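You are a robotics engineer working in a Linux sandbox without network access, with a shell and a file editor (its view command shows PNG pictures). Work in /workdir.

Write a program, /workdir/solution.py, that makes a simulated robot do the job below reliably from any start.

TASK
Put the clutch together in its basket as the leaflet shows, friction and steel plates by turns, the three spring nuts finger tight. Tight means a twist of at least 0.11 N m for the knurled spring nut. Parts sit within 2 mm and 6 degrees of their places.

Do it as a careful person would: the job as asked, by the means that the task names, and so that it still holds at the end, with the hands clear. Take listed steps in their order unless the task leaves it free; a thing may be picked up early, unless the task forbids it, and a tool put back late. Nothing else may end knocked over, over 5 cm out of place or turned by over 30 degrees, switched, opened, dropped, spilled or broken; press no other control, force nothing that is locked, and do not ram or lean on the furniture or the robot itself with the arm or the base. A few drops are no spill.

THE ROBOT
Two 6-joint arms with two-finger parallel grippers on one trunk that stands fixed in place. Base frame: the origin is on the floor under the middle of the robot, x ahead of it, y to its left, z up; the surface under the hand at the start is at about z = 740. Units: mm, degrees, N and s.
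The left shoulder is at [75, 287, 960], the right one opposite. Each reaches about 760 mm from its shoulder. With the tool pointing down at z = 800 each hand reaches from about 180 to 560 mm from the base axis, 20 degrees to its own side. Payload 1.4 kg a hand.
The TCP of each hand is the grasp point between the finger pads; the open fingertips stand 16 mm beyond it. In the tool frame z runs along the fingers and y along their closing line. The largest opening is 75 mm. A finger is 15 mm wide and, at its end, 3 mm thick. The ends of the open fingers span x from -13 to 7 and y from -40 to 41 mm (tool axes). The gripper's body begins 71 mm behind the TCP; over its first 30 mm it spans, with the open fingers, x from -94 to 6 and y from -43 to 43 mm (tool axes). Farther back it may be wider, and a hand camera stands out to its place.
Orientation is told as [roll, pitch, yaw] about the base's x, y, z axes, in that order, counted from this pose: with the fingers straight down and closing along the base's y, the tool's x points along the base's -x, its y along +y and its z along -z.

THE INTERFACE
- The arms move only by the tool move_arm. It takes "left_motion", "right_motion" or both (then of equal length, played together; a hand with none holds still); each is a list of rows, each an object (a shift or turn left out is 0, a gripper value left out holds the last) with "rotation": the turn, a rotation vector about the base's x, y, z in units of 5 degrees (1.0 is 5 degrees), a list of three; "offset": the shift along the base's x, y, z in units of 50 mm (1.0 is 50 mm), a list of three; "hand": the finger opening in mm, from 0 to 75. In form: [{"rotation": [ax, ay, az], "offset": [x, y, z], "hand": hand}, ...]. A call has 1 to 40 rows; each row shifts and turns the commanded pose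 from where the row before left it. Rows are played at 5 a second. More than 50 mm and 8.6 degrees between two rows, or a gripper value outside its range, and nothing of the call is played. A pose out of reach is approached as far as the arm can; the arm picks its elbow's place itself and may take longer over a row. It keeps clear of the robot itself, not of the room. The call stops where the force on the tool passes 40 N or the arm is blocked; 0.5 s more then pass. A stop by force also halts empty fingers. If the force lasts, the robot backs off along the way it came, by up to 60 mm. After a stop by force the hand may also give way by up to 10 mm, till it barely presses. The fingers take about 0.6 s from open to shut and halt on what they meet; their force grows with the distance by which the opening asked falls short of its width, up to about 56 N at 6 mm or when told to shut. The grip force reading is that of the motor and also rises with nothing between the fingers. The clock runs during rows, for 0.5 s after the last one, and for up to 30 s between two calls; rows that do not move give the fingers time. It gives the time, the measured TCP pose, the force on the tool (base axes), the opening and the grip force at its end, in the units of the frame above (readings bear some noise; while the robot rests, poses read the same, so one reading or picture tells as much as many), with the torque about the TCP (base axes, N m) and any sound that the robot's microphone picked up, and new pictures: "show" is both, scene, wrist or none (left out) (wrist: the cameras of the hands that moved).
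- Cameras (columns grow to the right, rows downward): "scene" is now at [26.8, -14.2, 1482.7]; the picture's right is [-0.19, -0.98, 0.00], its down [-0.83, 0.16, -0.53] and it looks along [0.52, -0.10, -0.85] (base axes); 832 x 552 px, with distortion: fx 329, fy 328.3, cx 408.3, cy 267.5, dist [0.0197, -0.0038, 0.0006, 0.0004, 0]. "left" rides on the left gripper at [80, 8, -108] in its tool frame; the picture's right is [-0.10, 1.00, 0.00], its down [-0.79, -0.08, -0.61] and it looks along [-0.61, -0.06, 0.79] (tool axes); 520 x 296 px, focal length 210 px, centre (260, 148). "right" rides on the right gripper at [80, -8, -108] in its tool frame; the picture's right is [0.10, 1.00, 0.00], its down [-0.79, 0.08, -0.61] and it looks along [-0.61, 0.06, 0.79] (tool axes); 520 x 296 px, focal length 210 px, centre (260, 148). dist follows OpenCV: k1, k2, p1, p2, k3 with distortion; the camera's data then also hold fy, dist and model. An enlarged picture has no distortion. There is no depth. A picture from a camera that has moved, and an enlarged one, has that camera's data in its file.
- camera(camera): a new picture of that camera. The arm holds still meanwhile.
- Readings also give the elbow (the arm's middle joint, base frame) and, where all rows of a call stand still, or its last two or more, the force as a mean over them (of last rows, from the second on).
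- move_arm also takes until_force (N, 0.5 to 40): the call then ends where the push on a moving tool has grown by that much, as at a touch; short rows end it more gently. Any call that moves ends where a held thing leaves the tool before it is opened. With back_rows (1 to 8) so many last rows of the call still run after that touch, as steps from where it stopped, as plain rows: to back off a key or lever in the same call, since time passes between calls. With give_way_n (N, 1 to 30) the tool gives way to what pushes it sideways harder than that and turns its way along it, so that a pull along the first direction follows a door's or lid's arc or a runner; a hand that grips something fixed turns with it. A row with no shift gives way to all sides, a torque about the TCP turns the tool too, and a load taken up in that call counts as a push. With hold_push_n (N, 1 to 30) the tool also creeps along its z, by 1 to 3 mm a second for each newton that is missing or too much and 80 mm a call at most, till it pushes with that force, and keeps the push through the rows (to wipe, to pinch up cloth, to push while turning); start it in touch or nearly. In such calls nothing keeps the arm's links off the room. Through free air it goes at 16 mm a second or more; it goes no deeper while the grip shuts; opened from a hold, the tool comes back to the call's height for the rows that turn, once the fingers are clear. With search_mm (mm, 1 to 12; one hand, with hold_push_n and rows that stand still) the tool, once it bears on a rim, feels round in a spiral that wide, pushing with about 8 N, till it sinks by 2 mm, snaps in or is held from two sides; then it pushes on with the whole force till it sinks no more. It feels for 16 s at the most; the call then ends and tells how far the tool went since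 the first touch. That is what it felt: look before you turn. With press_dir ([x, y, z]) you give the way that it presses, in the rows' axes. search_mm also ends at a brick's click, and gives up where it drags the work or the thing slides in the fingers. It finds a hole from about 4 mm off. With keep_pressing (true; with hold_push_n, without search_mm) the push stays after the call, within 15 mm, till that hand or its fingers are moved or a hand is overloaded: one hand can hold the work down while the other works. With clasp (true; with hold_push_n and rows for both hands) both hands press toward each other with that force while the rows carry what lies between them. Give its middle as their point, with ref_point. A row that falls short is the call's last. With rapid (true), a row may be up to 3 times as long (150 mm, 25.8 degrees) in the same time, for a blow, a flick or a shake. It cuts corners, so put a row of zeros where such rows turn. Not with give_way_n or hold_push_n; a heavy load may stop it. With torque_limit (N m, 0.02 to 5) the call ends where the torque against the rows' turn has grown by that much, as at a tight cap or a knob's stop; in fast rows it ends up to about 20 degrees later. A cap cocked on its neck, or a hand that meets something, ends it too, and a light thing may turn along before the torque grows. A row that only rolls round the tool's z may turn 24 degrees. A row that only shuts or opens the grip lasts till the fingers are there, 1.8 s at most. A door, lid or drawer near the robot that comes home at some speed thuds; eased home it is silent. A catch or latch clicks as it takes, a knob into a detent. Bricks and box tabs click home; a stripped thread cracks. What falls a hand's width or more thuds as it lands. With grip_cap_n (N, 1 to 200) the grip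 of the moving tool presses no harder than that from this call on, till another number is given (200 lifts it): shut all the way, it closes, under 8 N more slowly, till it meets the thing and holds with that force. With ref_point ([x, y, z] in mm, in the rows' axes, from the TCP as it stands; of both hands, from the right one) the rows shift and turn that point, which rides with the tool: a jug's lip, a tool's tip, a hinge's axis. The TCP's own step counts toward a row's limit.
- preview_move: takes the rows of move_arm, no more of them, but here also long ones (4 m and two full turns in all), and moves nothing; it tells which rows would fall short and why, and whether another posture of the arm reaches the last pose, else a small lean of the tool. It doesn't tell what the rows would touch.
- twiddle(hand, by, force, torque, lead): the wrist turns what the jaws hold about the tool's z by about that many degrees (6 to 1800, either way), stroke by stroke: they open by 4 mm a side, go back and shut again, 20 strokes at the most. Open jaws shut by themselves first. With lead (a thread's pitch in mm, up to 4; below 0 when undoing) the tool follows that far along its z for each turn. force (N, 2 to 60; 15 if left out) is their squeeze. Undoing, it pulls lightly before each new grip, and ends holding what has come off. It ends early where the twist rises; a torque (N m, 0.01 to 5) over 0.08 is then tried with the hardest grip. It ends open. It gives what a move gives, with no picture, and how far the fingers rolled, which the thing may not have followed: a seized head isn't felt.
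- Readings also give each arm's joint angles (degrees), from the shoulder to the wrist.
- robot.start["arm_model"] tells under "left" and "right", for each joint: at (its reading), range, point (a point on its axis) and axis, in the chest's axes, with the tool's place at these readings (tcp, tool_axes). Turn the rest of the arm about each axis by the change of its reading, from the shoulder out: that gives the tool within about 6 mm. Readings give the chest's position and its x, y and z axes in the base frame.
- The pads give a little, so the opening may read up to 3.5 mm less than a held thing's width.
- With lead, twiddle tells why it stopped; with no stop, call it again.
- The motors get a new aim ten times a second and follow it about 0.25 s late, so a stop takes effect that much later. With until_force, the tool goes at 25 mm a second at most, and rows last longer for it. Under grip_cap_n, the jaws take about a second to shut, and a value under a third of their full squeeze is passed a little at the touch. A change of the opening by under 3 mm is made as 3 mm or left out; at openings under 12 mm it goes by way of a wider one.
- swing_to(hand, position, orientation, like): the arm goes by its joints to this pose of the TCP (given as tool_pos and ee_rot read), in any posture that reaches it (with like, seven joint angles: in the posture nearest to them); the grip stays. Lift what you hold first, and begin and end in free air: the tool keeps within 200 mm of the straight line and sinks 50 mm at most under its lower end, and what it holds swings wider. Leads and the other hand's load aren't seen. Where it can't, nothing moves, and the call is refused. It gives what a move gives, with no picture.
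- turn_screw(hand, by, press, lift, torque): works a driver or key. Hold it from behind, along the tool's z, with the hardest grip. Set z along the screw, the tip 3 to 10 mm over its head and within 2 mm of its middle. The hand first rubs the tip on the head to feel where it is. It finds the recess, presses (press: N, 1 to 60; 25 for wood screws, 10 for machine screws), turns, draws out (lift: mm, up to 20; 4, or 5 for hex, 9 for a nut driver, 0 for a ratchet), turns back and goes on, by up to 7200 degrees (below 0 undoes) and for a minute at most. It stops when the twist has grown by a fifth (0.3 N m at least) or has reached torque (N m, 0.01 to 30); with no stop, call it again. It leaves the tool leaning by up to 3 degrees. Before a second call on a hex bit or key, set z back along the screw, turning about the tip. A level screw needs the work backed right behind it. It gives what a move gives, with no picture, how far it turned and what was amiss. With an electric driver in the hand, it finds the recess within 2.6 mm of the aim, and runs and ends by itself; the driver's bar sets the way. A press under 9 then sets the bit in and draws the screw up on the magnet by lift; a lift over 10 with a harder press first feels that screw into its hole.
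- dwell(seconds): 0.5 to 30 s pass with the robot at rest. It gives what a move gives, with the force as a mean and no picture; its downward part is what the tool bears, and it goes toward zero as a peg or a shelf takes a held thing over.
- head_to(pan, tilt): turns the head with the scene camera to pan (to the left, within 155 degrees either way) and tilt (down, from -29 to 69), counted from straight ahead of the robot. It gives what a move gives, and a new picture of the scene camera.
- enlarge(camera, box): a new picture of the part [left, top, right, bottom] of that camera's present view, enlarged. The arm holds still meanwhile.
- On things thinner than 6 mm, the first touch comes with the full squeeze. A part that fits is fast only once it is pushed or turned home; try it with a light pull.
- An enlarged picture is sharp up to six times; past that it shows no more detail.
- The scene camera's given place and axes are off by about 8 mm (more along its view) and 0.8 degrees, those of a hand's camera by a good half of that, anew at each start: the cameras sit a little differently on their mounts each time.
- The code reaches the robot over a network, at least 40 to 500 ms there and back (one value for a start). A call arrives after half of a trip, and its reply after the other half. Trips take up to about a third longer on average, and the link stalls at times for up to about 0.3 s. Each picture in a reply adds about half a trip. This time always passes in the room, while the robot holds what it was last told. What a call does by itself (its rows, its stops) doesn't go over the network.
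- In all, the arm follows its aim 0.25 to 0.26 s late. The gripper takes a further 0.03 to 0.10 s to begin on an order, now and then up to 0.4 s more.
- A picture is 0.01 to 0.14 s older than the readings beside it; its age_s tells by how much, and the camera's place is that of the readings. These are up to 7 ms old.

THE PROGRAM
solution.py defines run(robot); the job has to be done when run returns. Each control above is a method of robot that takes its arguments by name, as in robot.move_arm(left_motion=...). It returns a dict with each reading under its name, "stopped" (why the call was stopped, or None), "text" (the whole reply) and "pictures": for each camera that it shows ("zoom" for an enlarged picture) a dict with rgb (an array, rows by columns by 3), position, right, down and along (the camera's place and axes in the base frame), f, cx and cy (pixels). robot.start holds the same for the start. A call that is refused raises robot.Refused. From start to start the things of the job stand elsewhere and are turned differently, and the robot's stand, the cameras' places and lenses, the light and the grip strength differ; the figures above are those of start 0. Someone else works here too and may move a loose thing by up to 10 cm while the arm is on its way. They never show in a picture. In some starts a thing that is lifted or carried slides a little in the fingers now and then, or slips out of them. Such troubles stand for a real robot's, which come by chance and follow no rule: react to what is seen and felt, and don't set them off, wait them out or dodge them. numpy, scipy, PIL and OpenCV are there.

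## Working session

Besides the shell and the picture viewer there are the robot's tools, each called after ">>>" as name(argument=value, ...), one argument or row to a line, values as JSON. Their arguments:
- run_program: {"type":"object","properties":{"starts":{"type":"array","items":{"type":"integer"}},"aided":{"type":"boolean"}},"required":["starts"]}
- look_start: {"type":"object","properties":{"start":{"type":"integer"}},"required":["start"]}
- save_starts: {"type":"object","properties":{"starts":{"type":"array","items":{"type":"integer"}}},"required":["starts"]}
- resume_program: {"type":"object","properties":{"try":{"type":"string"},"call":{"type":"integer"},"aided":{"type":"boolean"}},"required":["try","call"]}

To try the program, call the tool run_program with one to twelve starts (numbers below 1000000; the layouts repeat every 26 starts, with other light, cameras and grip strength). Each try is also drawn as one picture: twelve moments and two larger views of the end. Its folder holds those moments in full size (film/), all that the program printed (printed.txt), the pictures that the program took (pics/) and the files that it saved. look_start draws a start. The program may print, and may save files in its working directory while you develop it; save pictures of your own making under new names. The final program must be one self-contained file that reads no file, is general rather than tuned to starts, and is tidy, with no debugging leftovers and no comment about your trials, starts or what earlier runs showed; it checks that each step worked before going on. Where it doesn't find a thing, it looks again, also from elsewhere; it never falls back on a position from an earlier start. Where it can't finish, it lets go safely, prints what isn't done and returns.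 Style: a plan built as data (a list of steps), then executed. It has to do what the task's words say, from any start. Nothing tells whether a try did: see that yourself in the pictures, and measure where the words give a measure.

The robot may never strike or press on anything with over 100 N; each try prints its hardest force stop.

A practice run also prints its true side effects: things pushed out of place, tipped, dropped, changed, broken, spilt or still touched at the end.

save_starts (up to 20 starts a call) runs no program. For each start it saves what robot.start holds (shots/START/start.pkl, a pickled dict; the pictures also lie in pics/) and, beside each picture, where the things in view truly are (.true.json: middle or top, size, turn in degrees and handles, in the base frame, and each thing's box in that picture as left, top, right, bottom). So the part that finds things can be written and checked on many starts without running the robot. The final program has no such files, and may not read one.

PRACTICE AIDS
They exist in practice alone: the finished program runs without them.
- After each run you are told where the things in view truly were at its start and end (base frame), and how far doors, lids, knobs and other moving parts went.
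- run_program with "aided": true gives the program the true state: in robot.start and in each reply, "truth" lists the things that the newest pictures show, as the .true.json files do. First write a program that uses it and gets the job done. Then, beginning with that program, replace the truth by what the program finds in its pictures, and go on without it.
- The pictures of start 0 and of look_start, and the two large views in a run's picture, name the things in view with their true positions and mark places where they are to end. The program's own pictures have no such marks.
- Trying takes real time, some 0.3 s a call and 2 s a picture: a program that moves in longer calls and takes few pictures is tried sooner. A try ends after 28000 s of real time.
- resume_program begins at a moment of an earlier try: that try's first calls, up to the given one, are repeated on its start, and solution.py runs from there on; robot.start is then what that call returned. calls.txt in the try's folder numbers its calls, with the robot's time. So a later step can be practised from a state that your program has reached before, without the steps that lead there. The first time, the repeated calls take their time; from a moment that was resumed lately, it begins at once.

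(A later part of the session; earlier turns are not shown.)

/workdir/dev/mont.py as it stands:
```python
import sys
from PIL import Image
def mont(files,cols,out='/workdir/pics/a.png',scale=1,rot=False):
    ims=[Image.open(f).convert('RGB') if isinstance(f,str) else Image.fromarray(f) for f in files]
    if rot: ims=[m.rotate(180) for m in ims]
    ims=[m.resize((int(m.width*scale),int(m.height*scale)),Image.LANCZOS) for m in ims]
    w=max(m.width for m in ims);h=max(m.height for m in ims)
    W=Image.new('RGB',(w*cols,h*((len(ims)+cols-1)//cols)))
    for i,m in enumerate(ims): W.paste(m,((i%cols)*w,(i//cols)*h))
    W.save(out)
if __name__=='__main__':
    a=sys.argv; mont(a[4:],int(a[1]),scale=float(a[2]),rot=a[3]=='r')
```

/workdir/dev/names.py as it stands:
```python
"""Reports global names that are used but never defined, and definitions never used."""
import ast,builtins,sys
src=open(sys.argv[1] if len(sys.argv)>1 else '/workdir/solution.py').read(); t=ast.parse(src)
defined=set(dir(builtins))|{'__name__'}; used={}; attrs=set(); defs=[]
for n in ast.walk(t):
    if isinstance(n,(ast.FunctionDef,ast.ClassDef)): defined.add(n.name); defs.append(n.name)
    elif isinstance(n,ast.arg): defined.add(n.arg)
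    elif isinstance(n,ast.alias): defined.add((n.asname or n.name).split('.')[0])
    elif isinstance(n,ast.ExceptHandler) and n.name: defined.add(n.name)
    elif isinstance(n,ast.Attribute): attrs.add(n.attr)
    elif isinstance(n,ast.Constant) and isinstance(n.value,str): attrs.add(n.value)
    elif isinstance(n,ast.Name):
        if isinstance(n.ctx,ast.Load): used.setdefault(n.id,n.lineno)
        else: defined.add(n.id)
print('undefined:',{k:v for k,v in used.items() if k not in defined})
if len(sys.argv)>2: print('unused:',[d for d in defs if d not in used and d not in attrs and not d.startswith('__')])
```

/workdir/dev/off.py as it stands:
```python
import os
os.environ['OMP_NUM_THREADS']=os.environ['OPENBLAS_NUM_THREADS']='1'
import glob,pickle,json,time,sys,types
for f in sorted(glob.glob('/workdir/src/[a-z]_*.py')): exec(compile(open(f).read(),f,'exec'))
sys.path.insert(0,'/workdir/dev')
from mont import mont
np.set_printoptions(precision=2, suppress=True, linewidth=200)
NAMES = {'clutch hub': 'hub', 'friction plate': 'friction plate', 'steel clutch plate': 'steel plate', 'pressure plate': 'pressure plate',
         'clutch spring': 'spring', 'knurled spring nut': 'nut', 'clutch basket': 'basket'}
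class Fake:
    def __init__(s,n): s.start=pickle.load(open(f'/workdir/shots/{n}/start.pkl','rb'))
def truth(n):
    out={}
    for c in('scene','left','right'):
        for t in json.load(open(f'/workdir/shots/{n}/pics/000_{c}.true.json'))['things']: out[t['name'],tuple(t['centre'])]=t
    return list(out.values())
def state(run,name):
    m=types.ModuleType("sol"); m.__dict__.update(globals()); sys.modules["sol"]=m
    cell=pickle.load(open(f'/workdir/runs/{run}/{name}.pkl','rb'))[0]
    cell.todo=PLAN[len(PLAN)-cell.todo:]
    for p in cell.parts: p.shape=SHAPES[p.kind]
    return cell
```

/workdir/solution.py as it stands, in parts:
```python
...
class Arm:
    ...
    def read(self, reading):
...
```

```bash
cd /workdir && cat dev/mk.sh && python - <<'E'
import glob,re
fs=sorted(glob.glob('src/[a-z]_*.py'))
for i,f in enumerate(fs):
    s=open(f).read().strip('\n')
    s+='\n' if i==len(fs)-1 else '\n\n\n'
    open(f,'w').write(s)
E
dev/mk.sh && python - <<'E'
import re,ast,glob
s=open('solution.py').read()
print('triple blank', len(re.findall(r'\n\n\n\n',s)), 'max line', max(len(l) for l in s.splitlines()))
old=''.join(open(f).read() for f in sorted(glob.glob('dev/src_040/[a-z]_*.py')))
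print('same code:', ast.dump(ast.parse(old))==ast.dump(ast.parse(s)))
E
grep -n "open(\|print(\|pickle\|truth\|imwrite\|save" solution.py; grep -n -B2 "^# -----" solution.py | head -60
```

```text
#!/bin/bash
# mk.sh extra.py ... : builds solution.py from src modules plus extra files
cd /workdir; cat src/[a-z]_*.py "$@" > solution.py; python -m py_compile solution.py; python dev/names.py
undefined: {}
triple blank 0 max line 149
same code: True
1966:                print(f'{step.title}: {mishap}')
1995:        print(f'Done: {job.todo.pop(0).title}')
1999:        print('Not done: ' + '; '.join(step.title for step in job.todo))
23-
24-
25:# ---------------------------------------------------------------------------------------------------------- geometry
--
104-
105-
106:# ------------------------------------------------------------------------------------------------------------ shapes
--
374-
375-
376:# ---------------------------------------------------------------------------------------------------- joint estimate
--
473-
474-
475:# ------------------------------------------------------------------------------------------------------------ vision
--
733-
734-
735:# -------------------------------------------------------------------------------------------------------------- arms
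--
1019-
1020-
1021:# --------------------------------------------------------------------------------------------------------- work cell
--
1155-
1156-
1157:# ----------------------------------------------------------------------------------------------------------- finding
--
1318-
1319-
1320:# ----------------------------------------------------------------------------------------------------- grip planning
--
1452-
1453-
1454:# ---------------------------------------------------------------------------------------------------------- handling
--
1637-
1638-
1639:# -------------------------------------------------------------------------------------------------------------- nuts
--
1752-
1753-
1754:# ----------------------------------------------------------------------------------------------------------- the job
```

>>> run_program(
  starts=[13,14,15,16,17,18,19,20,21,22,23,24],
)

```text
start 13: the program ran to its end; ended at 305 s after 130 calls; force stops 0; side effects: none; picture: runs/041_start13/film.png
truly, at the start (base frame, mm): clutch hub middle [717.0, 50.0, 774.0], turned -102.0 degrees; friction plate middle [630.0, 205.0, 760.0], turned -90.0 degrees; steel clutch plate middle [630.0, -255.0, 759.0], turned -90.0 degrees; friction plate middle [465.0, 205.0, 760.0], turned -90.0 degrees; steel clutch plate middle [630.0, -405.0, 759.0], turned -90.0 degrees; friction plate middle [465.0, 55.0, 760.0], turned -90.0 degrees; pressure plate middle [403.0, -418.0, 759.0], turned 71.0 degrees; clutch spring middle [495.0, -140.0, 759.0], turned 55.0 degrees; clutch spring middle [529.0, -244.0, 759.0], turned -94.0 degrees; clutch spring middle [496.0, -303.0, 759.0], turned 25.0 degrees; knurled spring nut middle [445.0, -148.0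, 755.0], turned -84.0 degrees; knurled spring nut middle [403.0, -199.0, 755.0], turned 17.0 degrees; knurled spring nut middle [433.0, -319.0, 755.0], turned 147.0 degrees; clutch parts board middle [545.0, -100.0, 749.0], turned -90.0 degrees; clutch basket middle [615.0, -100.0, 778.0], turned -90.0 degrees
truly, at the end (base frame, mm): clutch hub middle [717.0, 50.0, 774.0], turned -102.0 degrees; friction plate middle [630.0, 205.0, 760.0], turned -90.0 degrees; steel clutch plate middle [630.0, -255.0, 759.0], turned -90.0 degrees; friction plate middle [465.0, 205.0, 760.0], turned -90.0 degrees; steel clutch plate middle [630.0, -405.0, 759.0], turned -90.0 degrees; friction plate middle [465.0, 55.0, 760.0], turned -90.0 degrees; pressure plate middle [403.0, -418.0, 759.0], turned 71.0 degrees; clutch spring middle [495.0, -140.0, 759.0], turned 55.0 degrees; clutch spring middle [529.0, -244.0, 759.0], turned -94.0 degrees; clutch spring middle [496.0, -303.0, 759.0], turned 25.0 degrees; knurled spring nut middle [445.0, -148.0, 755.0], turned -84.0 degrees; knurled spring nut middle [403.0, -199.0, 755.0], turned 17.0 degrees; knurled spring nut middle [433.0, -319.0, 755.0], turned 147.0 degrees
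Done: find the basket
Done: calibrate the hands
put in the hub: no hub is found that can be taken
put in the hub: no hub is found that can be taken
put in the hub: no hub is found that can be taken
put in the hub: no hub is found that can be taken
put in the hub: no hub is found that can be taken
put in the hub: no hub is found that can be taken
Not done: put in the hub; put in friction plate 1; put in steel plate 1; put in friction plate 2; put in steel plate 2; put in friction plate 3; put on the pressure plate; put on spring 1; put on spring 2; put on spring 3; screw on nut 1; screw on nut 2; screw on nut 3; withdraw and check

start 14: the program ran to its end; ended at 1724 s after 959 calls; force stops 0; side effects: none; picture: runs/041_start14/film.png
truly, at the start (base frame, mm): clutch hub middle [645.0, 255.0, 775.0], turned 166.0 degrees; friction plate middle [580.0, 405.0, 760.0], turned -90.0 degrees; steel clutch plate middle [580.0, -55.0, 759.0], turned -90.0 degrees; friction plate middle [415.0, 405.0, 760.0], turned -90.0 degrees; steel clutch plate middle [580.0, -205.0, 759.0], turned -90.0 degrees; friction plate middle [415.0, 255.0, 760.0], turned -90.0 degrees; pressure plate middle [425.0, -234.0, 759.0], turned -31.0 degrees; clutch spring middle [413.0, 49.0, 759.0], turned -64.0 degrees; clutch spring middle [476.0, -37.0, 759.0], turned 67.0 degrees; clutch spring middle [487.0, -91.0, 759.0], turned -179.0 degrees; knurled spring nut middle [331.0, 30.0, 755.0], turned -15.0 degrees; knurled spring nut middle [315.0, -31.0, 749.0], turned -87.0 degrees; knurled spring nut middle [360.0, -114.0, 755.0], turned -179.0 degrees; clutch parts board middle [495.0, 100.0, 749.0], turned -90.0 degrees; clutch basket middle [565.0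, 100.0, 778.0], turned -90.0 degrees
truly, at the end (base frame, mm): clutch hub middle [565.0, 100.0, 811.0], turned 150.0 degrees; friction plate middle [565.0, 100.0, 791.0], turned -151.0 degrees; steel clutch plate middle [565.0, 100.0, 799.0], turned -30.0 degrees; friction plate middle [565.0, 100.0, 796.0], turned -151.0 degrees; steel clutch plate middle [565.0, 100.0, 793.0], turned -30.0 degrees; friction plate middle [565.0, 100.0, 801.0], turned -91.0 degrees; pressure plate middle [565.0, 100.0, 813.0], turned 31.0 degrees; clutch spring middle [553.0, 120.0, 817.0], turned -57.0 degrees; clutch spring middle [554.0, 80.0, 817.0], turned 32.0 degrees; clutch spring middle [587.0, 101.0, 817.0], turned 179.0 degrees; knurled spring nut middle [554.0, 119.0, 834.0], turned -91.0 degrees; knurled spring nut middle [554.0, 80.0, 834.0], turned 132.0 degrees; knurled spring nut middle [587.0, 100.0, 834.0], turned -162.0 degrees
Done: find the basket
Done: calibrate the hands
Done: put in the hub
Done: put in friction plate 1
Done: put in steel plate 1
Done: put in friction plate 2
Done: put in steel plate 2
Done: put in friction plate 3
Done: put on the pressure plate
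Done: put on spring 1
Done: put on spring 2
Done: put on spring 3
Done: screw on nut 1
Done: screw on nut 2
Done: screw on nut 3
Done: withdraw and check

start 15: the program ran to its end; ended at 1601 s after 903 calls; force stops 0; side effects: none; picture: runs/041_start15/film.png
truly, at the start (base frame, mm): clutch hub middle [530.0, 105.0, 775.0], turned -90.0 degrees; friction plate middle [530.0, 255.0, 760.0], turned -90.0 degrees; steel clutch plate middle [530.0, -205.0, 759.0], turned -90.0 degrees; friction plate middle [365.0, 255.0, 760.0], turned -90.0 degrees; steel clutch plate middle [530.0, -355.0, 759.0], turned -90.0 degrees; friction plate middle [365.0, 105.0, 760.0], turned -90.0 degrees; pressure plate middle [305.0, -395.0, 759.0], turned -143.0 degrees; clutch spring middle [452.0, -175.0, 759.0], turned -64.0 degrees; clutch spring middle [444.0, -222.0, 759.0], turned -24.0 degrees; clutch spring middle [418.0, -271.0, 759.0], turned -14.0 degrees; knurled spring nut middle [376.0, -98.0, 755.0], turned -154.0 degrees; knurled spring nut middle [302.0, -219.0, 755.0], turned 53.0 degrees; knurled spring nut middle [325.0, -283.0, 755.0], turned -44.0 degrees; clutch parts board middle [445.0, -50.0, 749.0], turned -90.0 degrees; clutch basket middle [515.0, -50.0, 778.0], turned -90.0 degrees; leaflet middle [752.0, -223.0, 873.0], turned -92.0 degrees
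truly, at the end (base frame, mm): clutch hub middle [515.0, -51.0, 811.0], turned -90.0 degrees; friction plate middle [515.0, -50.0, 791.0], turned -151.0 degrees; steel clutch plate middle [515.0, -51.0, 799.0], turned -29.0 degrees; friction plate middle [515.0, -50.0, 796.0], turned -151.0 degrees; steel clutch plate middle [515.0, -50.0, 793.0], turned -30.0 degrees; friction plate middle [515.0, -50.0, 801.0], turned -91.0 degrees; pressure plate middle [515.0, -51.0, 813.0], turned -89.0 degrees; clutch spring middle [537.0, -50.0, 817.0], turned -36.0 degrees; clutch spring middle [504.0, -31.0, 817.0], turned 0.0 degrees; clutch spring middle [504.0, -69.0, 817.0], turned 2.0 degrees; knurled spring nut middle [538.0, -51.0, 834.0], turned -176.0 degrees; knurled spring nut middle [504.0, -31.0, 834.0], turned 25.0 degrees; knurled spring nut middle [504.0, -70.0, 834.0], turned -85.0 degrees
Done: find the basket
Done: calibrate the hands
Done: put in the hub
Done: put in friction plate 1
put in steel plate 1: stopped in row 5 (right hand): the held thing left the tool; the commanded pose is now the measured one
Done: put in steel plate 1
Done: put in friction plate 2
Done: put in steel plate 2
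Done: put in friction plate 3
Done: put on the pressure plate
Done: put on spring 1
Done: put on spring 2
Done: put on spring 3
Done: screw on nut 1
Done: screw on nut 2
Done: screw on nut 3
Done: withdraw and check

start 16: the program ran to its end; ended at 1528 s after 841 calls; force stops 0; side effects: none; picture: runs/041_start16/film.png
truly, at the start (base frame, mm): clutch hub middle [580.0, 55.0, 775.0], turned -90.0 degrees; friction plate middle [580.0, 205.0, 760.0], turned -90.0 degrees; steel clutch plate middle [580.0, -255.0, 759.0], turned -90.0 degrees; friction plate middle [415.0, 205.0, 760.0], turned -90.0 degrees; steel clutch plate middle [580.0, -405.0, 759.0], turned -90.0 degrees; friction plate middle [415.0, 55.0, 760.0], turned -90.0 degrees; pressure plate middle [429.0, -437.0, 759.0], turned 20.0 degrees; clutch spring middle [450.0, -190.0, 759.0], turned -90.0 degrees; clutch spring middle [425.0, -269.0, 759.0], turned 89.0 degrees; clutch spring middle [438.0, -328.0, 759.0], turned 41.0 degrees; knurled spring nut middle [396.0, -122.0, 755.0], turned 111.0 degrees; knurled spring nut middle [365.0, -208.0, 755.0], turned 67.0 degrees; knurled spring nut middle [360.0, -293.0, 755.0], turned 132.0 degrees; clutch parts board middle [495.0, -100.0, 749.0], turned -90.0 degrees; clutch basket middle [565.0, -100.0, 778.0], turned -90.0 degrees
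truly, at the end (base frame, mm): clutch hub middle [565.0, -101.0, 811.0], turned -91.0 degrees; friction plate middle [565.0, -100.0, 791.0], turned -151.0 degrees; steel clutch plate middle [566.0, -101.0, 799.0], turned -31.0 degrees; friction plate middle [565.0, -100.0, 796.0], turned -151.0 degrees; steel clutch plate middle [566.0, -101.0, 793.0], turned -31.0 degrees; friction plate middle [565.0, -100.0, 801.0], turned -91.0 degrees; pressure plate middle [565.0, -100.0, 813.0], turned 30.0 degrees; clutch spring middle [587.0, -101.0, 817.0], turned -125.0 degrees; clutch spring middle [553.0, -120.0, 817.0], turned 102.0 degrees; clutch spring middle [555.0, -81.0, 817.0], turned 66.0 degrees; knurled spring nut middle [554.0, -120.0, 834.0], turned 27.0 degrees; knurled spring nut middle [554.0, -81.0, 834.0], turned 27.0 degrees; knurled spring nut middle [588.0, -101.0, 834.0], turned 114.0 degrees
Done: find the basket
Done: calibrate the hands
Done: put in the hub
Done: put in friction plate 1
Done: put in steel plate 1
Done: put in friction plate 2
Done: put in steel plate 2
Done: put in friction plate 3
Done: put on the pressure plate
Done: put on spring 1
Done: put on spring 2
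Done: put on spring 3
Done: screw on nut 1
Done: screw on nut 2
Done: screw on nut 3
Done: withdraw and check

start 17: the program ran to its end; ended at 1629 s after 947 calls; force stops 0; side effects: none; picture: runs/041_start17/film.png
truly, at the start (base frame, mm): clutch hub middle [694.0, 272.0, 775.0], turned 170.0 degrees; friction plate middle [630.0, 405.0, 760.0], turned -90.0 degrees; steel clutch plate middle [630.0, -55.0, 759.0], turned -90.0 degrees; friction plate middle [465.0, 405.0, 760.0], turned -90.0 degrees; steel clutch plate middle [630.0, -205.0, 759.0], turned -90.0 degrees; friction plate middle [465.0, 255.0, 760.0], turned -90.0 degrees; pressure plate middle [460.0, -175.0, 759.0], turned 83.0 degrees; clutch spring middle [499.0, 64.0, 759.0], turned 38.0 degrees; clutch spring middle [500.0, -40.0, 759.0], turned -90.0 degrees; clutch spring middle [436.0, -66.0, 759.0], turned -72.0 degrees; knurled spring nut middle [368.0, 73.0, 746.0], turned 155.0 degrees; knurled spring nut middle [395.0, -19.0, 755.0], turned 178.0 degrees; knurled spring nut middle [381.0, -79.0, 755.0], turned -119.0 degrees; clutch parts board middle [545.0, 100.0, 749.0], turned -90.0 degrees; clutch basket middle [615.0, 100.0, 778.0], turned -90.0 degrees
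truly, at the end (base frame, mm): clutch hub middle [615.0, 99.0, 811.0], turned 149.0 degrees; friction plate middle [615.0, 100.0, 796.0], turned -91.0 degrees; steel clutch plate middle [615.0, 99.0, 799.0], turned -150.0 degrees; friction plate middle [615.0, 100.0, 801.0], turned -91.0 degrees; steel clutch plate middle [615.0, 99.0, 793.0], turned -30.0 degrees; friction plate middle [615.0, 100.0, 791.0], turned -91.0 degrees; pressure plate middle [615.0, 99.0, 813.0], turned 150.0 degrees; clutch spring middle [637.0, 100.0, 817.0], turned 42.0 degrees; clutch spring middle [603.0, 80.0, 817.0], turned -89.0 degrees; clutch spring middle [603.0, 119.0, 817.0], turned -71.0 degrees; knurled spring nut middle [604.0, 119.0, 834.0], turned 89.0 degrees; knurled spring nut middle [637.0, 99.0, 834.0], turned -179.0 degrees; knurled spring nut middle [603.0, 80.0, 834.0], turned 161.0 degrees
Done: find the basket
Done: calibrate the hands
Done: put in the hub
Done: put in friction plate 1
Done: put in steel plate 1
Done: put in friction plate 2
Done: put in steel plate 2
Done: put in friction plate 3
Done: put on the pressure plate
Done: put on spring 1
Done: put on spring 2
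Done: put on spring 3
Done: screw on nut 1
Done: screw on nut 2
Done: screw on nut 3
Done: withdraw and check

start 18: the program ran to its end; ended at 1994 s after 1017 calls; force stops 0; side effects: none; picture: runs/041_start18/film.png
truly, at the start (base frame, mm): clutch hub middle [659.0, 108.0, 775.0], turned -154.0 degrees; friction plate middle [680.0, 255.0, 760.0], turned -90.0 degrees; steel clutch plate middle [680.0, -205.0, 759.0], turned -90.0 degrees; friction plate middle [515.0, 255.0, 760.0], turned -90.0 degrees; steel clutch plate middle [680.0, -355.0, 759.0], turned -90.0 degrees; friction plate middle [515.0, 105.0, 760.0], turned -90.0 degrees; pressure plate middle [496.0, -400.0, 759.0], turned 66.0 degrees; clutch spring middle [530.0, -78.0, 759.0], turned 52.0 degrees; clutch spring middle [521.0, -137.0, 759.0], turned -115.0 degrees; clutch spring middle [524.0, -253.0, 759.0], turned 134.0 degrees; knurled spring nut middle [434.0, -102.0, 755.0], turned -152.0 degrees; knurled spring nut middle [446.0, -169.0, 755.0], turned 128.0 degrees; knurled spring nut middle [490.0, -240.0, 755.0], turned -90.0 degrees; clutch parts board middle [595.0, -50.0, 749.0], turned -90.0 degrees; clutch basket middle [665.0, -50.0, 778.0], turned -90.0 degrees
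truly, at the end (base frame, mm): clutch hub middle [666.0, -50.0, 811.0], turned -92.0 degrees; friction plate middle [665.0, -50.0, 801.0], turned -90.0 degrees; steel clutch plate middle [666.0, -50.0, 799.0], turned -31.0 degrees; friction plate middle [665.0, -50.0, 796.0], turned -151.0 degrees; steel clutch plate middle [666.0, -50.0, 793.0], turned -31.0 degrees; friction plate middle [665.0, -50.0, 791.0], turned -91.0 degrees; pressure plate middle [665.0, -50.0, 813.0], turned 149.0 degrees; clutch spring middle [653.0, -68.0, 817.0], turned 34.0 degrees; clutch spring middle [688.0, -50.0, 817.0], turned -119.0 degrees; clutch spring middle [655.0, -30.0, 817.0], turned 161.0 degrees; knurled spring nut middle [654.0, -69.0, 834.0], turned 132.0 degrees; knurled spring nut middle [688.0, -51.0, 834.0], turned 70.0 degrees; knurled spring nut middle [655.0, -30.0, 834.0], turned -121.0 degrees
Done: find the basket
Done: calibrate the hands
Done: put in the hub
Done: put in friction plate 1
Done: put in steel plate 1
put in friction plate 2: the friction plate is not seen in the hand
Done: put in friction plate 2
Done: put in steel plate 2
Done: put in friction plate 3
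Done: put on the pressure plate
Done: put on spring 1
Done: put on spring 2
Done: put on spring 3
Done: screw on nut 1
Done: screw on nut 2
Done: screw on nut 3
Done: withdraw and check

start 19: the program ran to its end; ended at 1737 s after 900 calls; force stops 0; side effects: none; picture: runs/041_start19/film.png
truly, at the start (base frame, mm): clutch hub middle [675.0, 107.0, 773.0], turned 31.0 degrees; friction plate middle [580.0, 255.0, 760.0], turned -90.0 degrees; steel clutch plate middle [580.0, -205.0, 759.0], turned -90.0 degrees; friction plate middle [415.0, 255.0, 760.0], turned -90.0 degrees; steel clutch plate middle [580.0, -355.0, 759.0], turned -90.0 degrees; friction plate middle [415.0, 105.0, 760.0], turned -90.0 degrees; pressure plate middle [436.0, -401.0, 759.0], turned -64.0 degrees; clutch spring middle [461.0, -117.0, 759.0], turned 171.0 degrees; clutch spring middle [469.0, -163.0, 759.0], turned -179.0 degrees; clutch spring middle [408.0, -271.0, 759.0], turned 25.0 degrees; knurled spring nut middle [354.0, -116.0, 755.0], turned 103.0 degrees; knurled spring nut middle [356.0, -192.0, 755.0], turned 157.0 degrees; knurled spring nut middle [317.0, -279.0, 746.0], turned -104.0 degrees; clutch parts board middle [495.0, -50.0, 749.0], turned -90.0 degrees; clutch basket middle [565.0, -50.0, 778.0], turned -90.0 degrees
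truly, at the end (base frame, mm): clutch hub middle [565.0, -51.0, 811.0], turned 29.0 degrees; friction plate middle [565.0, -50.0, 791.0], turned -151.0 degrees; friction plate middle [565.0, -50.0, 796.0], turned -151.0 degrees; steel clutch plate middle [565.0, -50.0, 793.0], turned -31.0 degrees; friction plate middle [565.0, -50.0, 801.0], turned -151.0 degrees; pressure plate middle [565.0, -51.0, 813.0], turned 29.0 degrees; clutch spring middle [587.0, -51.0, 817.0], turned 173.0 degrees; clutch spring middle [554.0, -31.0, 817.0], turned -163.0 degrees; clutch spring middle [553.0, -69.0, 817.0], turned 89.0 degrees; knurled spring nut middle [588.0, -51.0, 834.0], turned 61.0 degrees; knurled spring nut middle [555.0, -31.0, 834.0], turned 112.0 degrees; knurled spring nut middle [554.0, -70.0, 834.0], turned -120.0 degrees
Done: find the basket
Done: calibrate the hands
Done: put in the hub
Done: put in friction plate 1
Done: put in steel plate 1
Done: put in friction plate 2
Done: put in steel plate 2
Done: put in friction plate 3
Done: put on the pressure plate
Done: put on spring 1
Done: put on spring 2
Done: put on spring 3
Done: screw on nut 1
Done: screw on nut 2
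Done: screw on nut 3
Done: withdraw and check

start 20: the program ran to its end; ended at 1865 s after 945 calls; force stops 0; side effects: none; picture: runs/041_start20/film.png
truly, at the start (base frame, mm): clutch hub middle [580.0, 155.0, 775.0], turned -90.0 degrees; friction plate middle [580.0, 305.0, 760.0], turned -90.0 degrees; steel clutch plate middle [580.0, -155.0, 759.0], turned -90.0 degrees; friction plate middle [415.0, 305.0, 760.0], turned -90.0 degrees; steel clutch plate middle [580.0, -305.0, 759.0], turned -90.0 degrees; friction plate middle [415.0, 155.0, 760.0], turned -90.0 degrees; pressure plate middle [353.0, -371.0, 759.0], turned -133.0 degrees; clutch spring middle [451.0, -63.0, 759.0], turned 94.0 degrees; clutch spring middle [450.0, -140.0, 759.0], turned -90.0 degrees; clutch spring middle [468.0, -273.0, 759.0], turned -29.0 degrees; knurled spring nut middle [352.0, -95.0, 755.0], turned 52.0 degrees; knurled spring nut middle [368.0, -144.0, 755.0], turned -91.0 degrees; knurled spring nut middle [433.0, -243.0, 755.0], turned -65.0 degrees; clutch parts board middle [495.0, 0.0, 749.0], turned -90.0 degrees; clutch basket middle [565.0, 0.0, 778.0], turned -90.0 degrees
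truly, at the end (base frame, mm): clutch hub middle [565.0, 0.0, 811.0], turned -91.0 degrees; friction plate middle [565.0, 0.0, 791.0], turned -151.0 degrees; steel clutch plate middle [565.0, 0.0, 799.0], turned -31.0 degrees; friction plate middle [565.0, 0.0, 796.0], turned -151.0 degrees; steel clutch plate middle [565.0, 0.0, 793.0], turned -31.0 degrees; friction plate middle [565.0, 0.0, 801.0], turned -151.0 degrees; pressure plate middle [565.0, 0.0, 813.0], turned -91.0 degrees; clutch spring middle [587.0, 0.0, 817.0], turned 90.0 degrees; clutch spring middle [554.0, 20.0, 817.0], turned -77.0 degrees; clutch spring middle [553.0, -19.0, 817.0], turned 16.0 degrees; knurled spring nut middle [554.0, 20.0, 834.0], turned 31.0 degrees; knurled spring nut middle [587.0, -1.0, 834.0], turned -121.0 degrees; knurled spring nut middle [553.0, -19.0, 834.0], turned -117.0 degrees
Done: find the basket
Done: calibrate the hands
Done: put in the hub
Done: put in friction plate 1
Done: put in steel plate 1
Done: put in friction plate 2
Done: put in steel plate 2
Done: put in friction plate 3
Done: put on the pressure plate
Done: put on spring 1
Done: put on spring 2
Done: put on spring 3
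Done: screw on nut 1
screw on nut 2: the nut is not seen where it was
Done: screw on nut 2
Done: screw on nut 3
Done: withdraw and check

start 21: the program ran to its end; ended at 1512 s after 827 calls; force stops 0; side effects: none; picture: runs/041_start21/film.png
truly, at the start (base frame, mm): clutch hub middle [530.0, 155.0, 775.0], turned -90.0 degrees; friction plate middle [530.0, 305.0, 760.0], turned -90.0 degrees; steel clutch plate middle [530.0, -155.0, 759.0], turned -90.0 degrees; friction plate middle [365.0, 305.0, 760.0], turned -90.0 degrees; steel clutch plate middle [530.0, -305.0, 759.0], turned -90.0 degrees; friction plate middle [365.0, 155.0, 760.0], turned -90.0 degrees; pressure plate middle [331.0, -310.0, 759.0], turned -120.0 degrees; clutch spring middle [402.0, -110.0, 759.0], turned -99.0 degrees; clutch spring middle [400.0, -140.0, 759.0], turned -90.0 degrees; clutch spring middle [439.0, -247.0, 759.0], turned -164.0 degrees; knurled spring nut middle [304.0, -123.0, 755.0], turned -108.0 degrees; knurled spring nut middle [282.0, -170.0, 755.0], turned -72.0 degrees; knurled spring nut middle [299.0, -213.0, 755.0], turned -11.0 degrees; clutch parts board middle [445.0, 0.0, 749.0], turned -90.0 degrees; clutch basket middle [515.0, 0.0, 778.0], turned -90.0 degrees
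truly, at the end (base frame, mm): clutch hub middle [515.0, -1.0, 811.0], turned -91.0 degrees; friction plate middle [515.0, 0.0, 791.0], turned -151.0 degrees; steel clutch plate middle [515.0, 0.0, 799.0], turned -31.0 degrees; friction plate middle [515.0, 0.0, 796.0], turned -151.0 degrees; steel clutch plate middle [515.0, 0.0, 793.0], turned -31.0 degrees; friction plate middle [515.0, 0.0, 801.0], turned -151.0 degrees; pressure plate middle [514.0, 0.0, 813.0], turned -91.0 degrees; clutch spring middle [503.0, 20.0, 817.0], turned -99.0 degrees; clutch spring middle [537.0, 0.0, 817.0], turned -81.0 degrees; clutch spring middle [503.0, -19.0, 817.0], turned -151.0 degrees; knurled spring nut middle [537.0, -1.0, 834.0], turned -134.0 degrees; knurled spring nut middle [504.0, 19.0, 834.0], turned -113.0 degrees; knurled spring nut middle [503.0, -20.0, 834.0], turned -58.0 degrees
Done: find the basket
Done: calibrate the hands
Done: put in the hub
Done: put in friction plate 1
Done: put in steel plate 1
Done: put in friction plate 2
Done: put in steel plate 2
Done: put in friction plate 3
Done: put on the pressure plate
Done: put on spring 1
Done: put on spring 2
put on spring 3: the spring is not seen where it was
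Done: put on spring 3
Done: screw on nut 1
Done: screw on nut 2
Done: screw on nut 3
Done: withdraw and check

start 22: the program ran to its end; ended at 1620 s after 887 calls; force stops 0; side effects: none; picture: runs/041_start22/film.png
truly, at the start (base frame, mm): clutch hub middle [651.0, 203.0, 775.0], turned -74.0 degrees; friction plate middle [580.0, 355.0, 760.0], turned -90.0 degrees; steel clutch plate middle [580.0, -105.0, 759.0], turned -90.0 degrees; friction plate middle [415.0, 355.0, 760.0], turned -90.0 degrees; steel clutch plate middle [580.0, -255.0, 759.0], turned -90.0 degrees; friction plate middle [415.0, 205.0, 760.0], turned -90.0 degrees; pressure plate middle [388.0, -290.0, 759.0], turned -118.0 degrees; clutch spring middle [456.0, -17.0, 759.0], turned 108.0 degrees; clutch spring middle [431.0, -84.0, 759.0], turned -139.0 degrees; clutch spring middle [495.0, -138.0, 759.0], turned -105.0 degrees; knurled spring nut middle [356.0, -34.0, 755.0], turned -18.0 degrees; knurled spring nut middle [320.0, -99.0, 750.0], turned 127.0 degrees; knurled spring nut middle [372.0, -185.0, 755.0], turned 10.0 degrees; clutch parts board middle [495.0, 50.0, 749.0], turned -90.0 degrees; clutch basket middle [565.0, 50.0, 778.0], turned -90.0 degrees
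truly, at the end (base frame, mm): clutch hub middle [565.0, 50.0, 811.0], turned -90.0 degrees; friction plate middle [565.0, 49.0, 791.0], turned -151.0 degrees; steel clutch plate middle [565.0, 50.0, 799.0], turned -30.0 degrees; friction plate middle [565.0, 50.0, 796.0], turned -150.0 degrees; steel clutch plate middle [565.0, 50.0, 793.0], turned -30.0 degrees; friction plate middle [565.0, 50.0, 801.0], turned -150.0 degrees; pressure plate middle [565.0, 50.0, 813.0], turned -90.0 degrees; clutch spring middle [553.0, 70.0, 817.0], turned 122.0 degrees; clutch spring middle [587.0, 50.0, 817.0], turned -141.0 degrees; clutch spring middle [554.0, 31.0, 817.0], turned -91.0 degrees; knurled spring nut middle [554.0, 69.0, 834.0], turned -63.0 degrees; knurled spring nut middle [554.0, 30.0, 834.0], turned -178.0 degrees; knurled spring nut middle [588.0, 50.0, 834.0], turned 5.0 degrees
Done: find the basket
Done: calibrate the hands
Done: put in the hub
Done: put in friction plate 1
Done: put in steel plate 1
Done: put in friction plate 2
Done: put in steel plate 2
Done: put in friction plate 3
Done: put on the pressure plate
Done: put on spring 1
Done: put on spring 2
Done: put on spring 3
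Done: screw on nut 1
Done: screw on nut 2
Done: screw on nut 3
Done: withdraw and check

start 23: the program ran to its end; ended at 1539 s after 917 calls; force stops 0; side effects: none; picture: runs/041_start23/film.png
truly, at the start (base frame, mm): clutch hub middle [630.0, 255.0, 775.0], turned -90.0 degrees; friction plate middle [630.0, 405.0, 760.0], turned -90.0 degrees; steel clutch plate middle [630.0, -55.0, 759.0], turned -90.0 degrees; friction plate middle [465.0, 405.0, 760.0], turned -90.0 degrees; steel clutch plate middle [630.0, -205.0, 759.0], turned -90.0 degrees; friction plate middle [465.0, 255.0, 760.0], turned -90.0 degrees; pressure plate middle [441.0, -229.0, 759.0], turned -67.0 degrees; clutch spring middle [523.0, 4.0, 759.0], turned 53.0 degrees; clutch spring middle [476.0, -22.0, 759.0], turned 35.0 degrees; clutch spring middle [500.0, -107.0, 759.0], turned -148.0 degrees; knurled spring nut middle [383.0, 8.0, 755.0], turned 166.0 degrees; knurled spring nut middle [382.0, -36.0, 755.0], turned -152.0 degrees; knurled spring nut middle [370.0, -83.0, 750.0], turned 71.0 degrees; clutch parts board middle [545.0, 100.0, 749.0], turned -90.0 degrees; clutch basket middle [615.0, 100.0, 778.0], turned -90.0 degrees
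truly, at the end (base frame, mm): clutch hub middle [615.0, 100.0, 811.0], turned -90.0 degrees; friction plate middle [615.0, 100.0, 796.0], turned -91.0 degrees; friction plate middle [615.0, 100.0, 801.0], turned -91.0 degrees; steel clutch plate middle [615.0, 100.0, 793.0], turned -30.0 degrees; friction plate middle [615.0, 100.0, 791.0], turned -91.0 degrees; pressure plate middle [615.0, 100.0, 813.0], turned -90.0 degrees; clutch spring middle [637.0, 100.0, 817.0], turned 53.0 degrees; clutch spring middle [603.0, 119.0, 817.0], turned 65.0 degrees; clutch spring middle [603.0, 80.0, 817.0], turned -22.0 degrees; knurled spring nut middle [638.0, 99.0, 834.0], turned -175.0 degrees; knurled spring nut middle [604.0, 119.0, 834.0], turned -176.0 degrees; knurled spring nut middle [604.0, 80.0, 834.0], turned 40.0 degrees
Done: find the basket
Done: calibrate the hands
Done: put in the hub
Done: put in friction plate 1
Done: put in steel plate 1
Done: put in friction plate 2
Done: put in steel plate 2
Done: put in friction plate 3
put on the pressure plate: the left hand does not get to where it should
Done: put on the pressure plate
Done: put on spring 1
Done: put on spring 2
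Done: put on spring 3
Done: screw on nut 1
Done: screw on nut 2
Done: screw on nut 3
Done: withdraw and check

start 24: the program ran to its end; ended at 1750 s after 997 calls; force stops 0; side effects: none; picture: runs/041_start24/film.png
truly, at the start (base frame, mm): clutch hub middle [660.0, 163.0, 775.0], turned 87.0 degrees; friction plate middle [630.0, 305.0, 760.0], turned -90.0 degrees; steel clutch plate middle [630.0, -155.0, 759.0], turned -90.0 degrees; friction plate middle [465.0, 305.0, 760.0], turned -90.0 degrees; steel clutch plate middle [630.0, -305.0, 759.0], turned -90.0 degrees; friction plate middle [465.0, 155.0, 760.0], turned -90.0 degrees; pressure plate middle [465.0, -360.0, 759.0], turned -61.0 degrees; clutch spring middle [473.0, -86.0, 759.0], turned 22.0 degrees; clutch spring middle [500.0, -140.0, 759.0], turned -90.0 degrees; clutch spring middle [485.0, -213.0, 759.0], turned 1.0 degrees; knurled spring nut middle [368.0, -117.0, 746.0], turned 160.0 degrees; knurled spring nut middle [412.0, -135.0, 755.0], turned 142.0 degrees; knurled spring nut middle [452.0, -160.0, 755.0], turned 102.0 degrees; clutch parts board middle [545.0, 0.0, 749.0], turned -90.0 degrees; clutch basket middle [615.0, 0.0, 778.0], turned -90.0 degrees
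truly, at the end (base frame, mm): clutch hub middle [615.0, 0.0, 811.0], turned 31.0 degrees; friction plate middle [615.0, 0.0, 791.0], turned -150.0 degrees; steel clutch plate middle [615.0, 0.0, 799.0], turned -30.0 degrees; friction plate middle [615.0, 0.0, 796.0], turned -150.0 degrees; steel clutch plate middle [615.0, -1.0, 793.0], turned -29.0 degrees; friction plate middle [615.0, 0.0, 801.0], turned -150.0 degrees; pressure plate middle [616.0, 0.0, 813.0], turned 31.0 degrees; clutch spring middle [637.0, 1.0, 817.0], turned 80.0 degrees; clutch spring middle [604.0, 19.0, 817.0], turned -70.0 degrees; clutch spring middle [604.0, -20.0, 817.0], turned 20.0 degrees; knurled spring nut middle [604.0, -20.0, 834.0], turned 117.0 degrees; knurled spring nut middle [604.0, 19.0, 834.0], turned 94.0 degrees; knurled spring nut middle [638.0, 0.0, 834.0], turned 70.0 degrees
Done: find the basket
Done: calibrate the hands
Done: put in the hub
Done: put in friction plate 1
Done: put in steel plate 1
Done: put in friction plate 2
Done: put in steel plate 2
Done: put in friction plate 3
Done: put on the pressure plate
Done: put on spring 1
Done: put on spring 2
Done: put on spring 3
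Done: screw on nut 1
Done: screw on nut 2
Done: screw on nut 3
Done: withdraw and check
```

View /workdir/runs/041_start13/film.png

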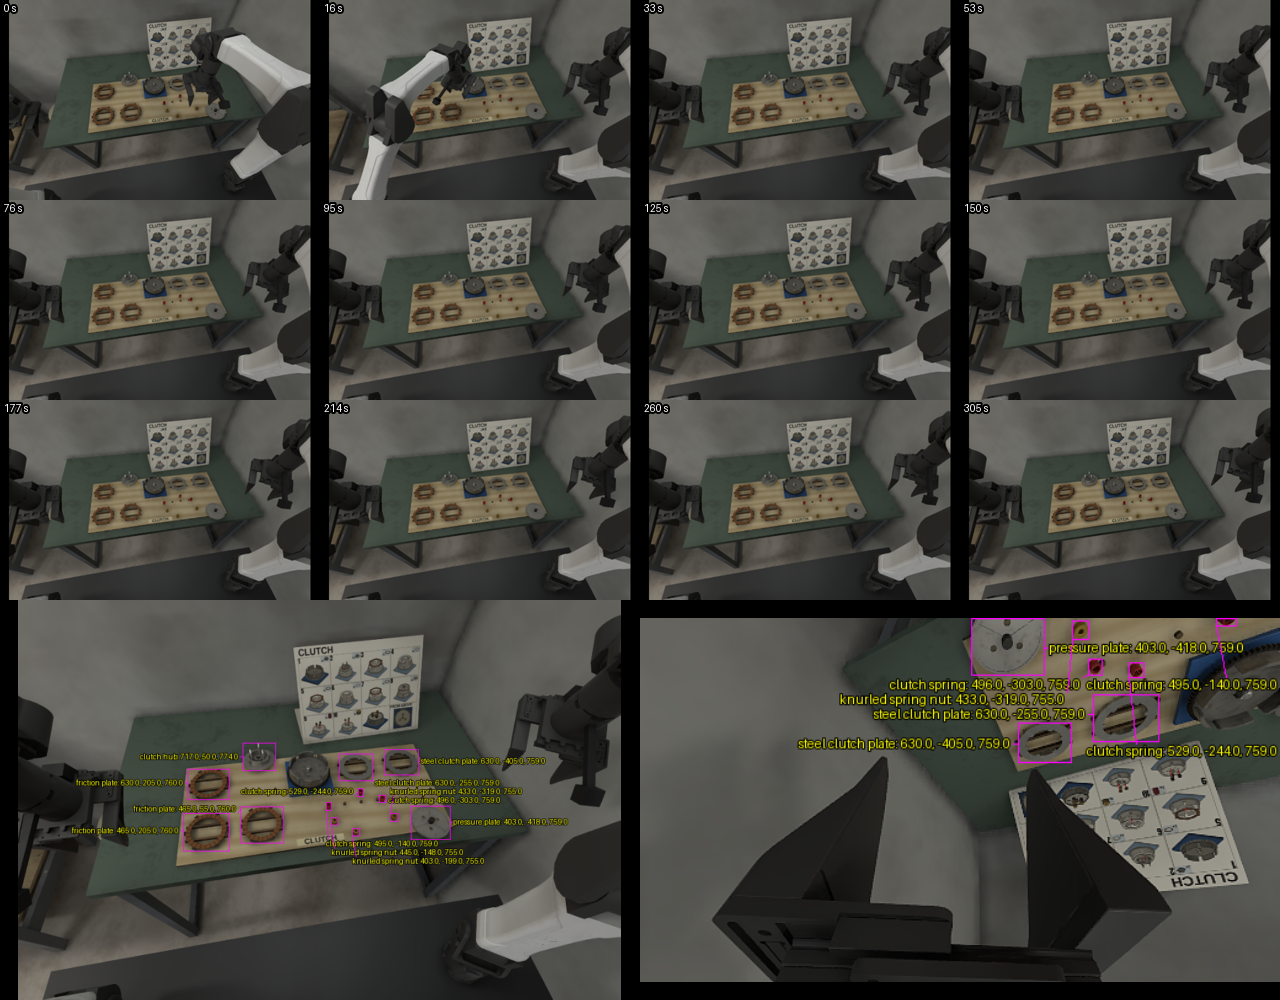

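```bash
cd /workdir; cp solution.py dev/solution_041.py; rm -rf dev/src_041; cp -r src dev/src_041; ls runs/041_start13 runs/041_start13/pics | head -80; cat dev/dbg.py; cat dev/feas.py; cat dev/env.py
```

```text
runs/041_start13:
calls.txt
film
film.png
pics
printed.txt
solution.py

runs/041_start13/pics:
000_left.json
000_left.png
000_right.json
000_right.png
000_scene.json
000_scene.png
006_zoom.json
006_zoom.png
007_zoom.json
007_zoom.png
009_zoom.json
009_zoom.png
016_zoom.json
016_zoom.png
020_zoom.json
020_zoom.png
023_zoom.json
023_zoom.png
026_zoom.json
026_zoom.png
033_zoom.json
033_zoom.png
037_zoom.json
037_zoom.png
040_zoom.json
040_zoom.png
044_zoom.json
044_zoom.png
045_zoom.json
045_zoom.png
046_zoom.json
046_zoom.png
048_zoom.json
048_zoom.png
050_zoom.json
050_zoom.png
051_zoom.json
051_zoom.png
053_zoom.json
053_zoom.png
054_zoom.json
054_zoom.png
056_zoom.json
056_zoom.png
057_zoom.json
057_zoom.png
058_zoom.json
058_zoom.png
060_zoom.json
060_zoom.png
061_zoom.json
061_zoom.png
062_zoom.json
062_zoom.png
066_zoom.json
066_zoom.png
067_zoom.json
067_zoom.png
069_zoom.json
069_zoom.png
071_zoom.json
071_zoom.png
073_zoom.json
073_zoom.png
074_zoom.json
074_zoom.png
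075_zoom.json
075_zoom.png
077_zoom.json
077_zoom.png
078_zoom.json


# ---- development hooks
import pickle, time, os, traceback, re
from PIL import Image
np.set_printoptions(precision=2, suppress=True, linewidth=200)
LOG = open('log.txt', 'w', buffering=1)
CLOCK, CALLS, COUNT, DEPTH = [0.0], [0], [0], [0]
def log(*a): print('%6.0f c%d' % (CLOCK[0], CALLS[0]), ' ' * DEPTH[0], *a, file=LOG)
def name_of(l): return getattr(l, 'kind', 'fingers')
def pose_of(T): return '(%.1f %.1f %.1f | %.1f lean %.1f)' % (*T[:3, 3], yaw_of(T), lean(T))
def brief(x):
    if isinstance(x, Arm): return x.side
    if isinstance(x, Link): return name_of(x) + pose_of(x.T)
    if isinstance(x, Move): return 'Move(%.1f %s %s tilt %.0f open %.0f gc %.1f)' % (x.cost, brief(x.part), x.arm.side, 180 - lean(x.grip.frame), x.grip.opening, x.grip.cost)
    if isinstance(x, Step): return x.title
    if isinstance(x, Grip): return 'grip'
    if isinstance(x, np.ndarray): return pose_of(x) if x.shape == (4, 4) else str(x) if x.size < 7 else 'arr'
    if isinstance(x, (list, tuple)): return '[' + ' '.join(brief(y) for y in x[:4]) + ']'
    if isinstance(x, float): return '%.2f' % x
    if x is None or isinstance(x, (bool, int, str, np.bool_)): return str(x)
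    return '.'
def traced(cls, *names):
    for name in names:
        def make(f, name):
            def g(self, *a, **k):
                log(name, *[brief(x) for x in a]); DEPTH[0] += 1
                try: r = f(self, *a, **k)
                except Exception as e:
                    log('!!', name, type(e).__name__, e); raise
                finally: DEPTH[0] -= 1
                if r is not None: log(name, '->', brief(r))
                return r
            g.__name__, g.__qualname__, g.__module__ = f.__name__, f.__qualname__, 'sol'
            return g
        setattr(cls, name, make(getattr(cls, name), name))
def overlay(fit, scale=1):
    im = (255 * (fit.view.rgb / 255.) ** 0.65).astype('u1')
    if scale != 1: im = cv2.resize(im, None, fx=scale, fy=scale, interpolation=cv2.INTER_CUBIC)
    for i in fit.seen:
        for u, v in np.round((fit.project(i)[1] + .5) * scale - .5).astype(int):
            if 0 <= u < im.shape[1] and 0 <= v < im.shape[0]: im[v:v + scale, u:u + scale] = [(0, 255, 255), (255, 0, 255), (0, 255, 0), (255, 0, 0)][i % 4]
    return im[::-1, ::-1] if fit.view.camera.parent.shape else im
_fit, _rate, RATING = Cell.fit, Finding.rate, [False]
def fit_logged(self, view, links):
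    t = time.process_time()
    fit = _fit(self, view, links)
    if RATING[0]: return fit
    COUNT[0] += 1
    Image.fromarray(overlay(fit, 2 if fit.view.rgb.shape[1] <= 520 else 1)).save('f%03d.jpg' % COUNT[0], quality=85)
    log('fit', COUNT[0], 'z %.1f' % norm(fit.z), '%.1fs' % (time.process_time() - t),
        *['%s %.2f n%d %s' % (name_of(fit.links[i]), fit.scores[fit.links[i]], len(fit.seen[i][0]), np.round(fit.basis[i] @ fit.z, 1)) for i in fit.seen])
    return fit
Cell.fit = fit_logged
def rate(self, view, guess):
    RATING[0] = True
    try: return _rate(self, view, guess)
    finally: RATING[0] = False
Finding.rate = rate
_best = Finding.best
def best(self, view, guesses, *a):
    t = time.process_time(); r = _best(self, view, guesses, *a)
    log('best of', len(guesses), r[1].kind, '%.2f' % r[0], pose_of(r[2]), '%.1fs' % (time.process_time() - t)); return r
Finding.best = best
class Spy:
    def __init__(s, robot): s.robot, s.start, s.Refused = robot, robot.start, robot.Refused
    def __getattr__(s, name):
        def call(**k):
            CALLS[0] += 1
            try: r = getattr(s.robot, name)(**k)
            except s.Refused as e:
                log('REFUSED', name, str(e)[:200]); raise
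            CLOCK[0] = r.get('clock', CLOCK[0])
            if r.get('stopped'): log('STOPPED', r['stopped'])
            for line in r['text'].split('\n'):
                if not re.match(r'(clock|left_|right_|chest|head pan|stops so|stopped|.* joints allow|.*times; it has|picture|zoom)', line): log('SOUND', line[:200])
            return r
        return call
NAMES = {'clutch hub': 'hub', 'friction plate': 'friction plate', 'steel clutch plate': 'steel plate', 'pressure plate': 'pressure plate',
         'clutch spring': 'spring', 'knurled spring nut': 'nut', 'clutch basket': 'basket'}
def register():
    import sys, types
    m = types.ModuleType('sol'); m.__dict__.update(globals()); sys.modules['sol'] = m
    for c in list(globals().values()):
        if isinstance(c, type) and c.__module__ == __name__: c.__module__ = 'sol'
def save_state(cell, name):
    register()
    robot, todo, cell.robot, cell.todo = cell.robot, cell.todo, None, len(cell.todo)
    readings = [a.reading for a in cell.arms]
    for a in cell.arms: a.robot, a.reading = None, {k: v for k, v in a.reading.items() if k != 'pictures'}
    for p in cell.parts: p.shape = None
    begun = cell.begun
    if begun not in cell.parts: cell.begun = None
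    pickle.dump((cell, CALLS[0], COUNT[0]), open(name, 'wb'))
    cell.robot, cell.todo, cell.begun = robot, todo, begun
    for a, r in zip(cell.arms, readings): a.robot, a.reading = robot, r
    for p in cell.parts: p.shape = SHAPES[p.kind]
def load_state(robot, name):
    register(); cell, CALLS[0], COUNT[0] = pickle.load(open(name, 'rb'))
    cell.robot, cell.todo = robot, PLAN[len(PLAN) - cell.todo:]
    for a in cell.arms: a.robot = robot
    for p in cell.parts: p.shape = SHAPES[p.kind]
    return cell
_carry = Job.carry_out
def carry_out(self, step):
    log('=====', step.title)
    try: save_state(self, 'c%04d.pkl' % CALLS[0])
    except Exception: log(traceback.format_exc())
    return _carry(self, step)
Job.carry_out = carry_out
_take_stock = Job.take_stock
def take_stock(self, step):
    _take_stock(self, step)
    for p in self.loose(): log('STOCK', brief(p), '%.2f' % p.score)
Job.take_stock = take_stock
_feel = Arm.feel
def feel(self, goal, pivot, *a):
    log('feel', np.round(gap(self.hand.T, goal), 1), a); _feel(self, goal, pivot, *a)
Arm.feel = feel
RES = open('res.txt', 'w', buffering=1)
_play = Arm.play
def play(self, commands, widths, **k):
    q0 = self.q
    try: _play(self, commands, widths, **k)
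    finally:
        c = np.array(commands)
        print(CALLS[0], self.side[0], len(c), *np.round(np.r_[self.q, self.q - c[-1], self.q - q0, self.bias, c[:, 2].min(), np.abs(np.diff(np.vstack([q0, c]), axis=0)).max()], 2), file=RES)
Arm.play = play
_grip = Arm.grip
def grip(self, *a):
    _grip(self, *a); log('grip', a, '%.1f' % self.width, self.reading[self.side + '_gripper_force'])
Arm.grip = grip
_align = Handling.align
def align(self, arm, link, goal, *a):
    try: _align(self, arm, link, goal, *a)
    finally: log('aligned', name_of(link), np.round(gap(goal(), link.T), 1))
Handling.align = align
_work = Handling.work_down
def work_down(self, arm, grip, station):
    r = _work(self, arm, grip, station); log('worked', r, np.round(gap(station(), arm.held.T), 1), 'in hand', np.round(gap(inv(grip.frame), arm.held.local), 1)); return r
Handling.work_down = work_down
_review = Job.review
def review(self, step):
    _review(self, step); log('LIES', np.round(gap(self.seat_near(step, self.begun.local), self.begun.local), 1), '%.2f' % self.begun.score)
Job.review = review
_look = Turning.look
def look(self, d):
    _look(self, d); log('rise %.2f' % self.rise, np.round(gap(self.seat, self.nut.local), 1))
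Turning.look = look
_twists = Turning.twists
def twists(self, press):
    for t in _twists(self, press):
        log('twist %.3f' % t, self.arm.reading[self.arm.side + '_moment'], '%.1f' % self.arm.width, 'F', self.arm.reading[self.arm.side + '_contact_force'], 'r', (self.arm.hand.place - self.nut.place).round(1).tolist()); yield t
Turning.twists = twists
traced(Handling, 'take', 'set_in', 'let_go', 'lay_down', 'clear', 'rub')
traced(Finding, 'survey', 'find_basket')
traced(Job, 'take_stock', 'relay', 'inspect', 'start_thread')
traced(Turning, 'run', 'firm_stroke', 'seek')
_anchor = Arm.anchor
def anchor(self):
    T = self.told(); _anchor(self); d = gap(T, self.told())
    print('A', CALLS[0], self.side[0], *np.round(d, 1), file=ANC)
    if norm(d[:3]) > 5: log('anchor jump', np.round(d, 1))
ANC = open('anchor.txt', 'w', buffering=1)
Arm.anchor = anchor
_run = run
def run(robot):
    try: _run(Spy(robot))
    except BaseException: log(traceback.format_exc()); raise
    finally: log('END cpu %.0f' % time.process_time())
def resume(robot, name):
    job = load_state(Spy(robot), name)
    while job.todo and job.carry_out(job.todo[0]):
        print(f'Done: {job.todo.pop(0).title}')
    return job
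exec(open('/workdir/dev/off.py').read())
for n in map(int,sys.argv[1:]):
    cell=fake_cell(n); basket=[p for p in cell.parts if p.kind=='basket'][0]
    seq=[('hub',[0,0,36])]+[(k,[0,0,z]) for k,z in (('friction plate', 40), ('steel plate', 43.3), ('friction plate', 45.3), ('steel plate', 48.6), ('friction plate', 50.6),('pressure plate',54.3))]+[('spring',polar(22.5,a,58.4)) for a in THREE]+[('nut',polar(22.5,a,74.3)) for a in THREE]
    done=[];out=[];t=time.time()
    for k,pos in seq:
        z,dip=KINDS[k].stations[-1]
        found=[(p,m) for p in cell.parts if p.kind==k and p not in done for m in Planner(cell,p).moves(basket.T@frame(pos),z-pos[2],dip)[:1]]
        if not found: out.append(k[:2]+':none'); continue
        p,m=min(found,key=lambda x:x[1].cost); done.append(p); p.hang(basket,upright(pos,m.turn),[1]*6)
        out.append('%s:%s%.0f/%.1f'%(k[:2],m.arm.side[0],180-lean(m.grip.frame),m.cost))
        if k=='nut':
            c,a,h,ti=Nuts.stance(type('X',(),dict(SWEEP=30,ROLL=7,OPEN=25,arms=cell.arms,parts=cell.parts,board=cell.board))(),p,p.T); out.append('[%s%d h%.0f %.1f]'%(a.side[0],ti,h,c))
    print(n,*out,'%.0fs'%(time.time()-t))
import os
os.environ['OMP_NUM_THREADS']=os.environ['OPENBLAS_NUM_THREADS']='1'
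import sys,pickle,time
for f in ('kin','base','shape','fit'): exec(open(f'/workdir/dev/{f}.py').read())
from mont import mont
SHAPES={k:Shape(solids(k,DIM[k])) for k in DIM}
```

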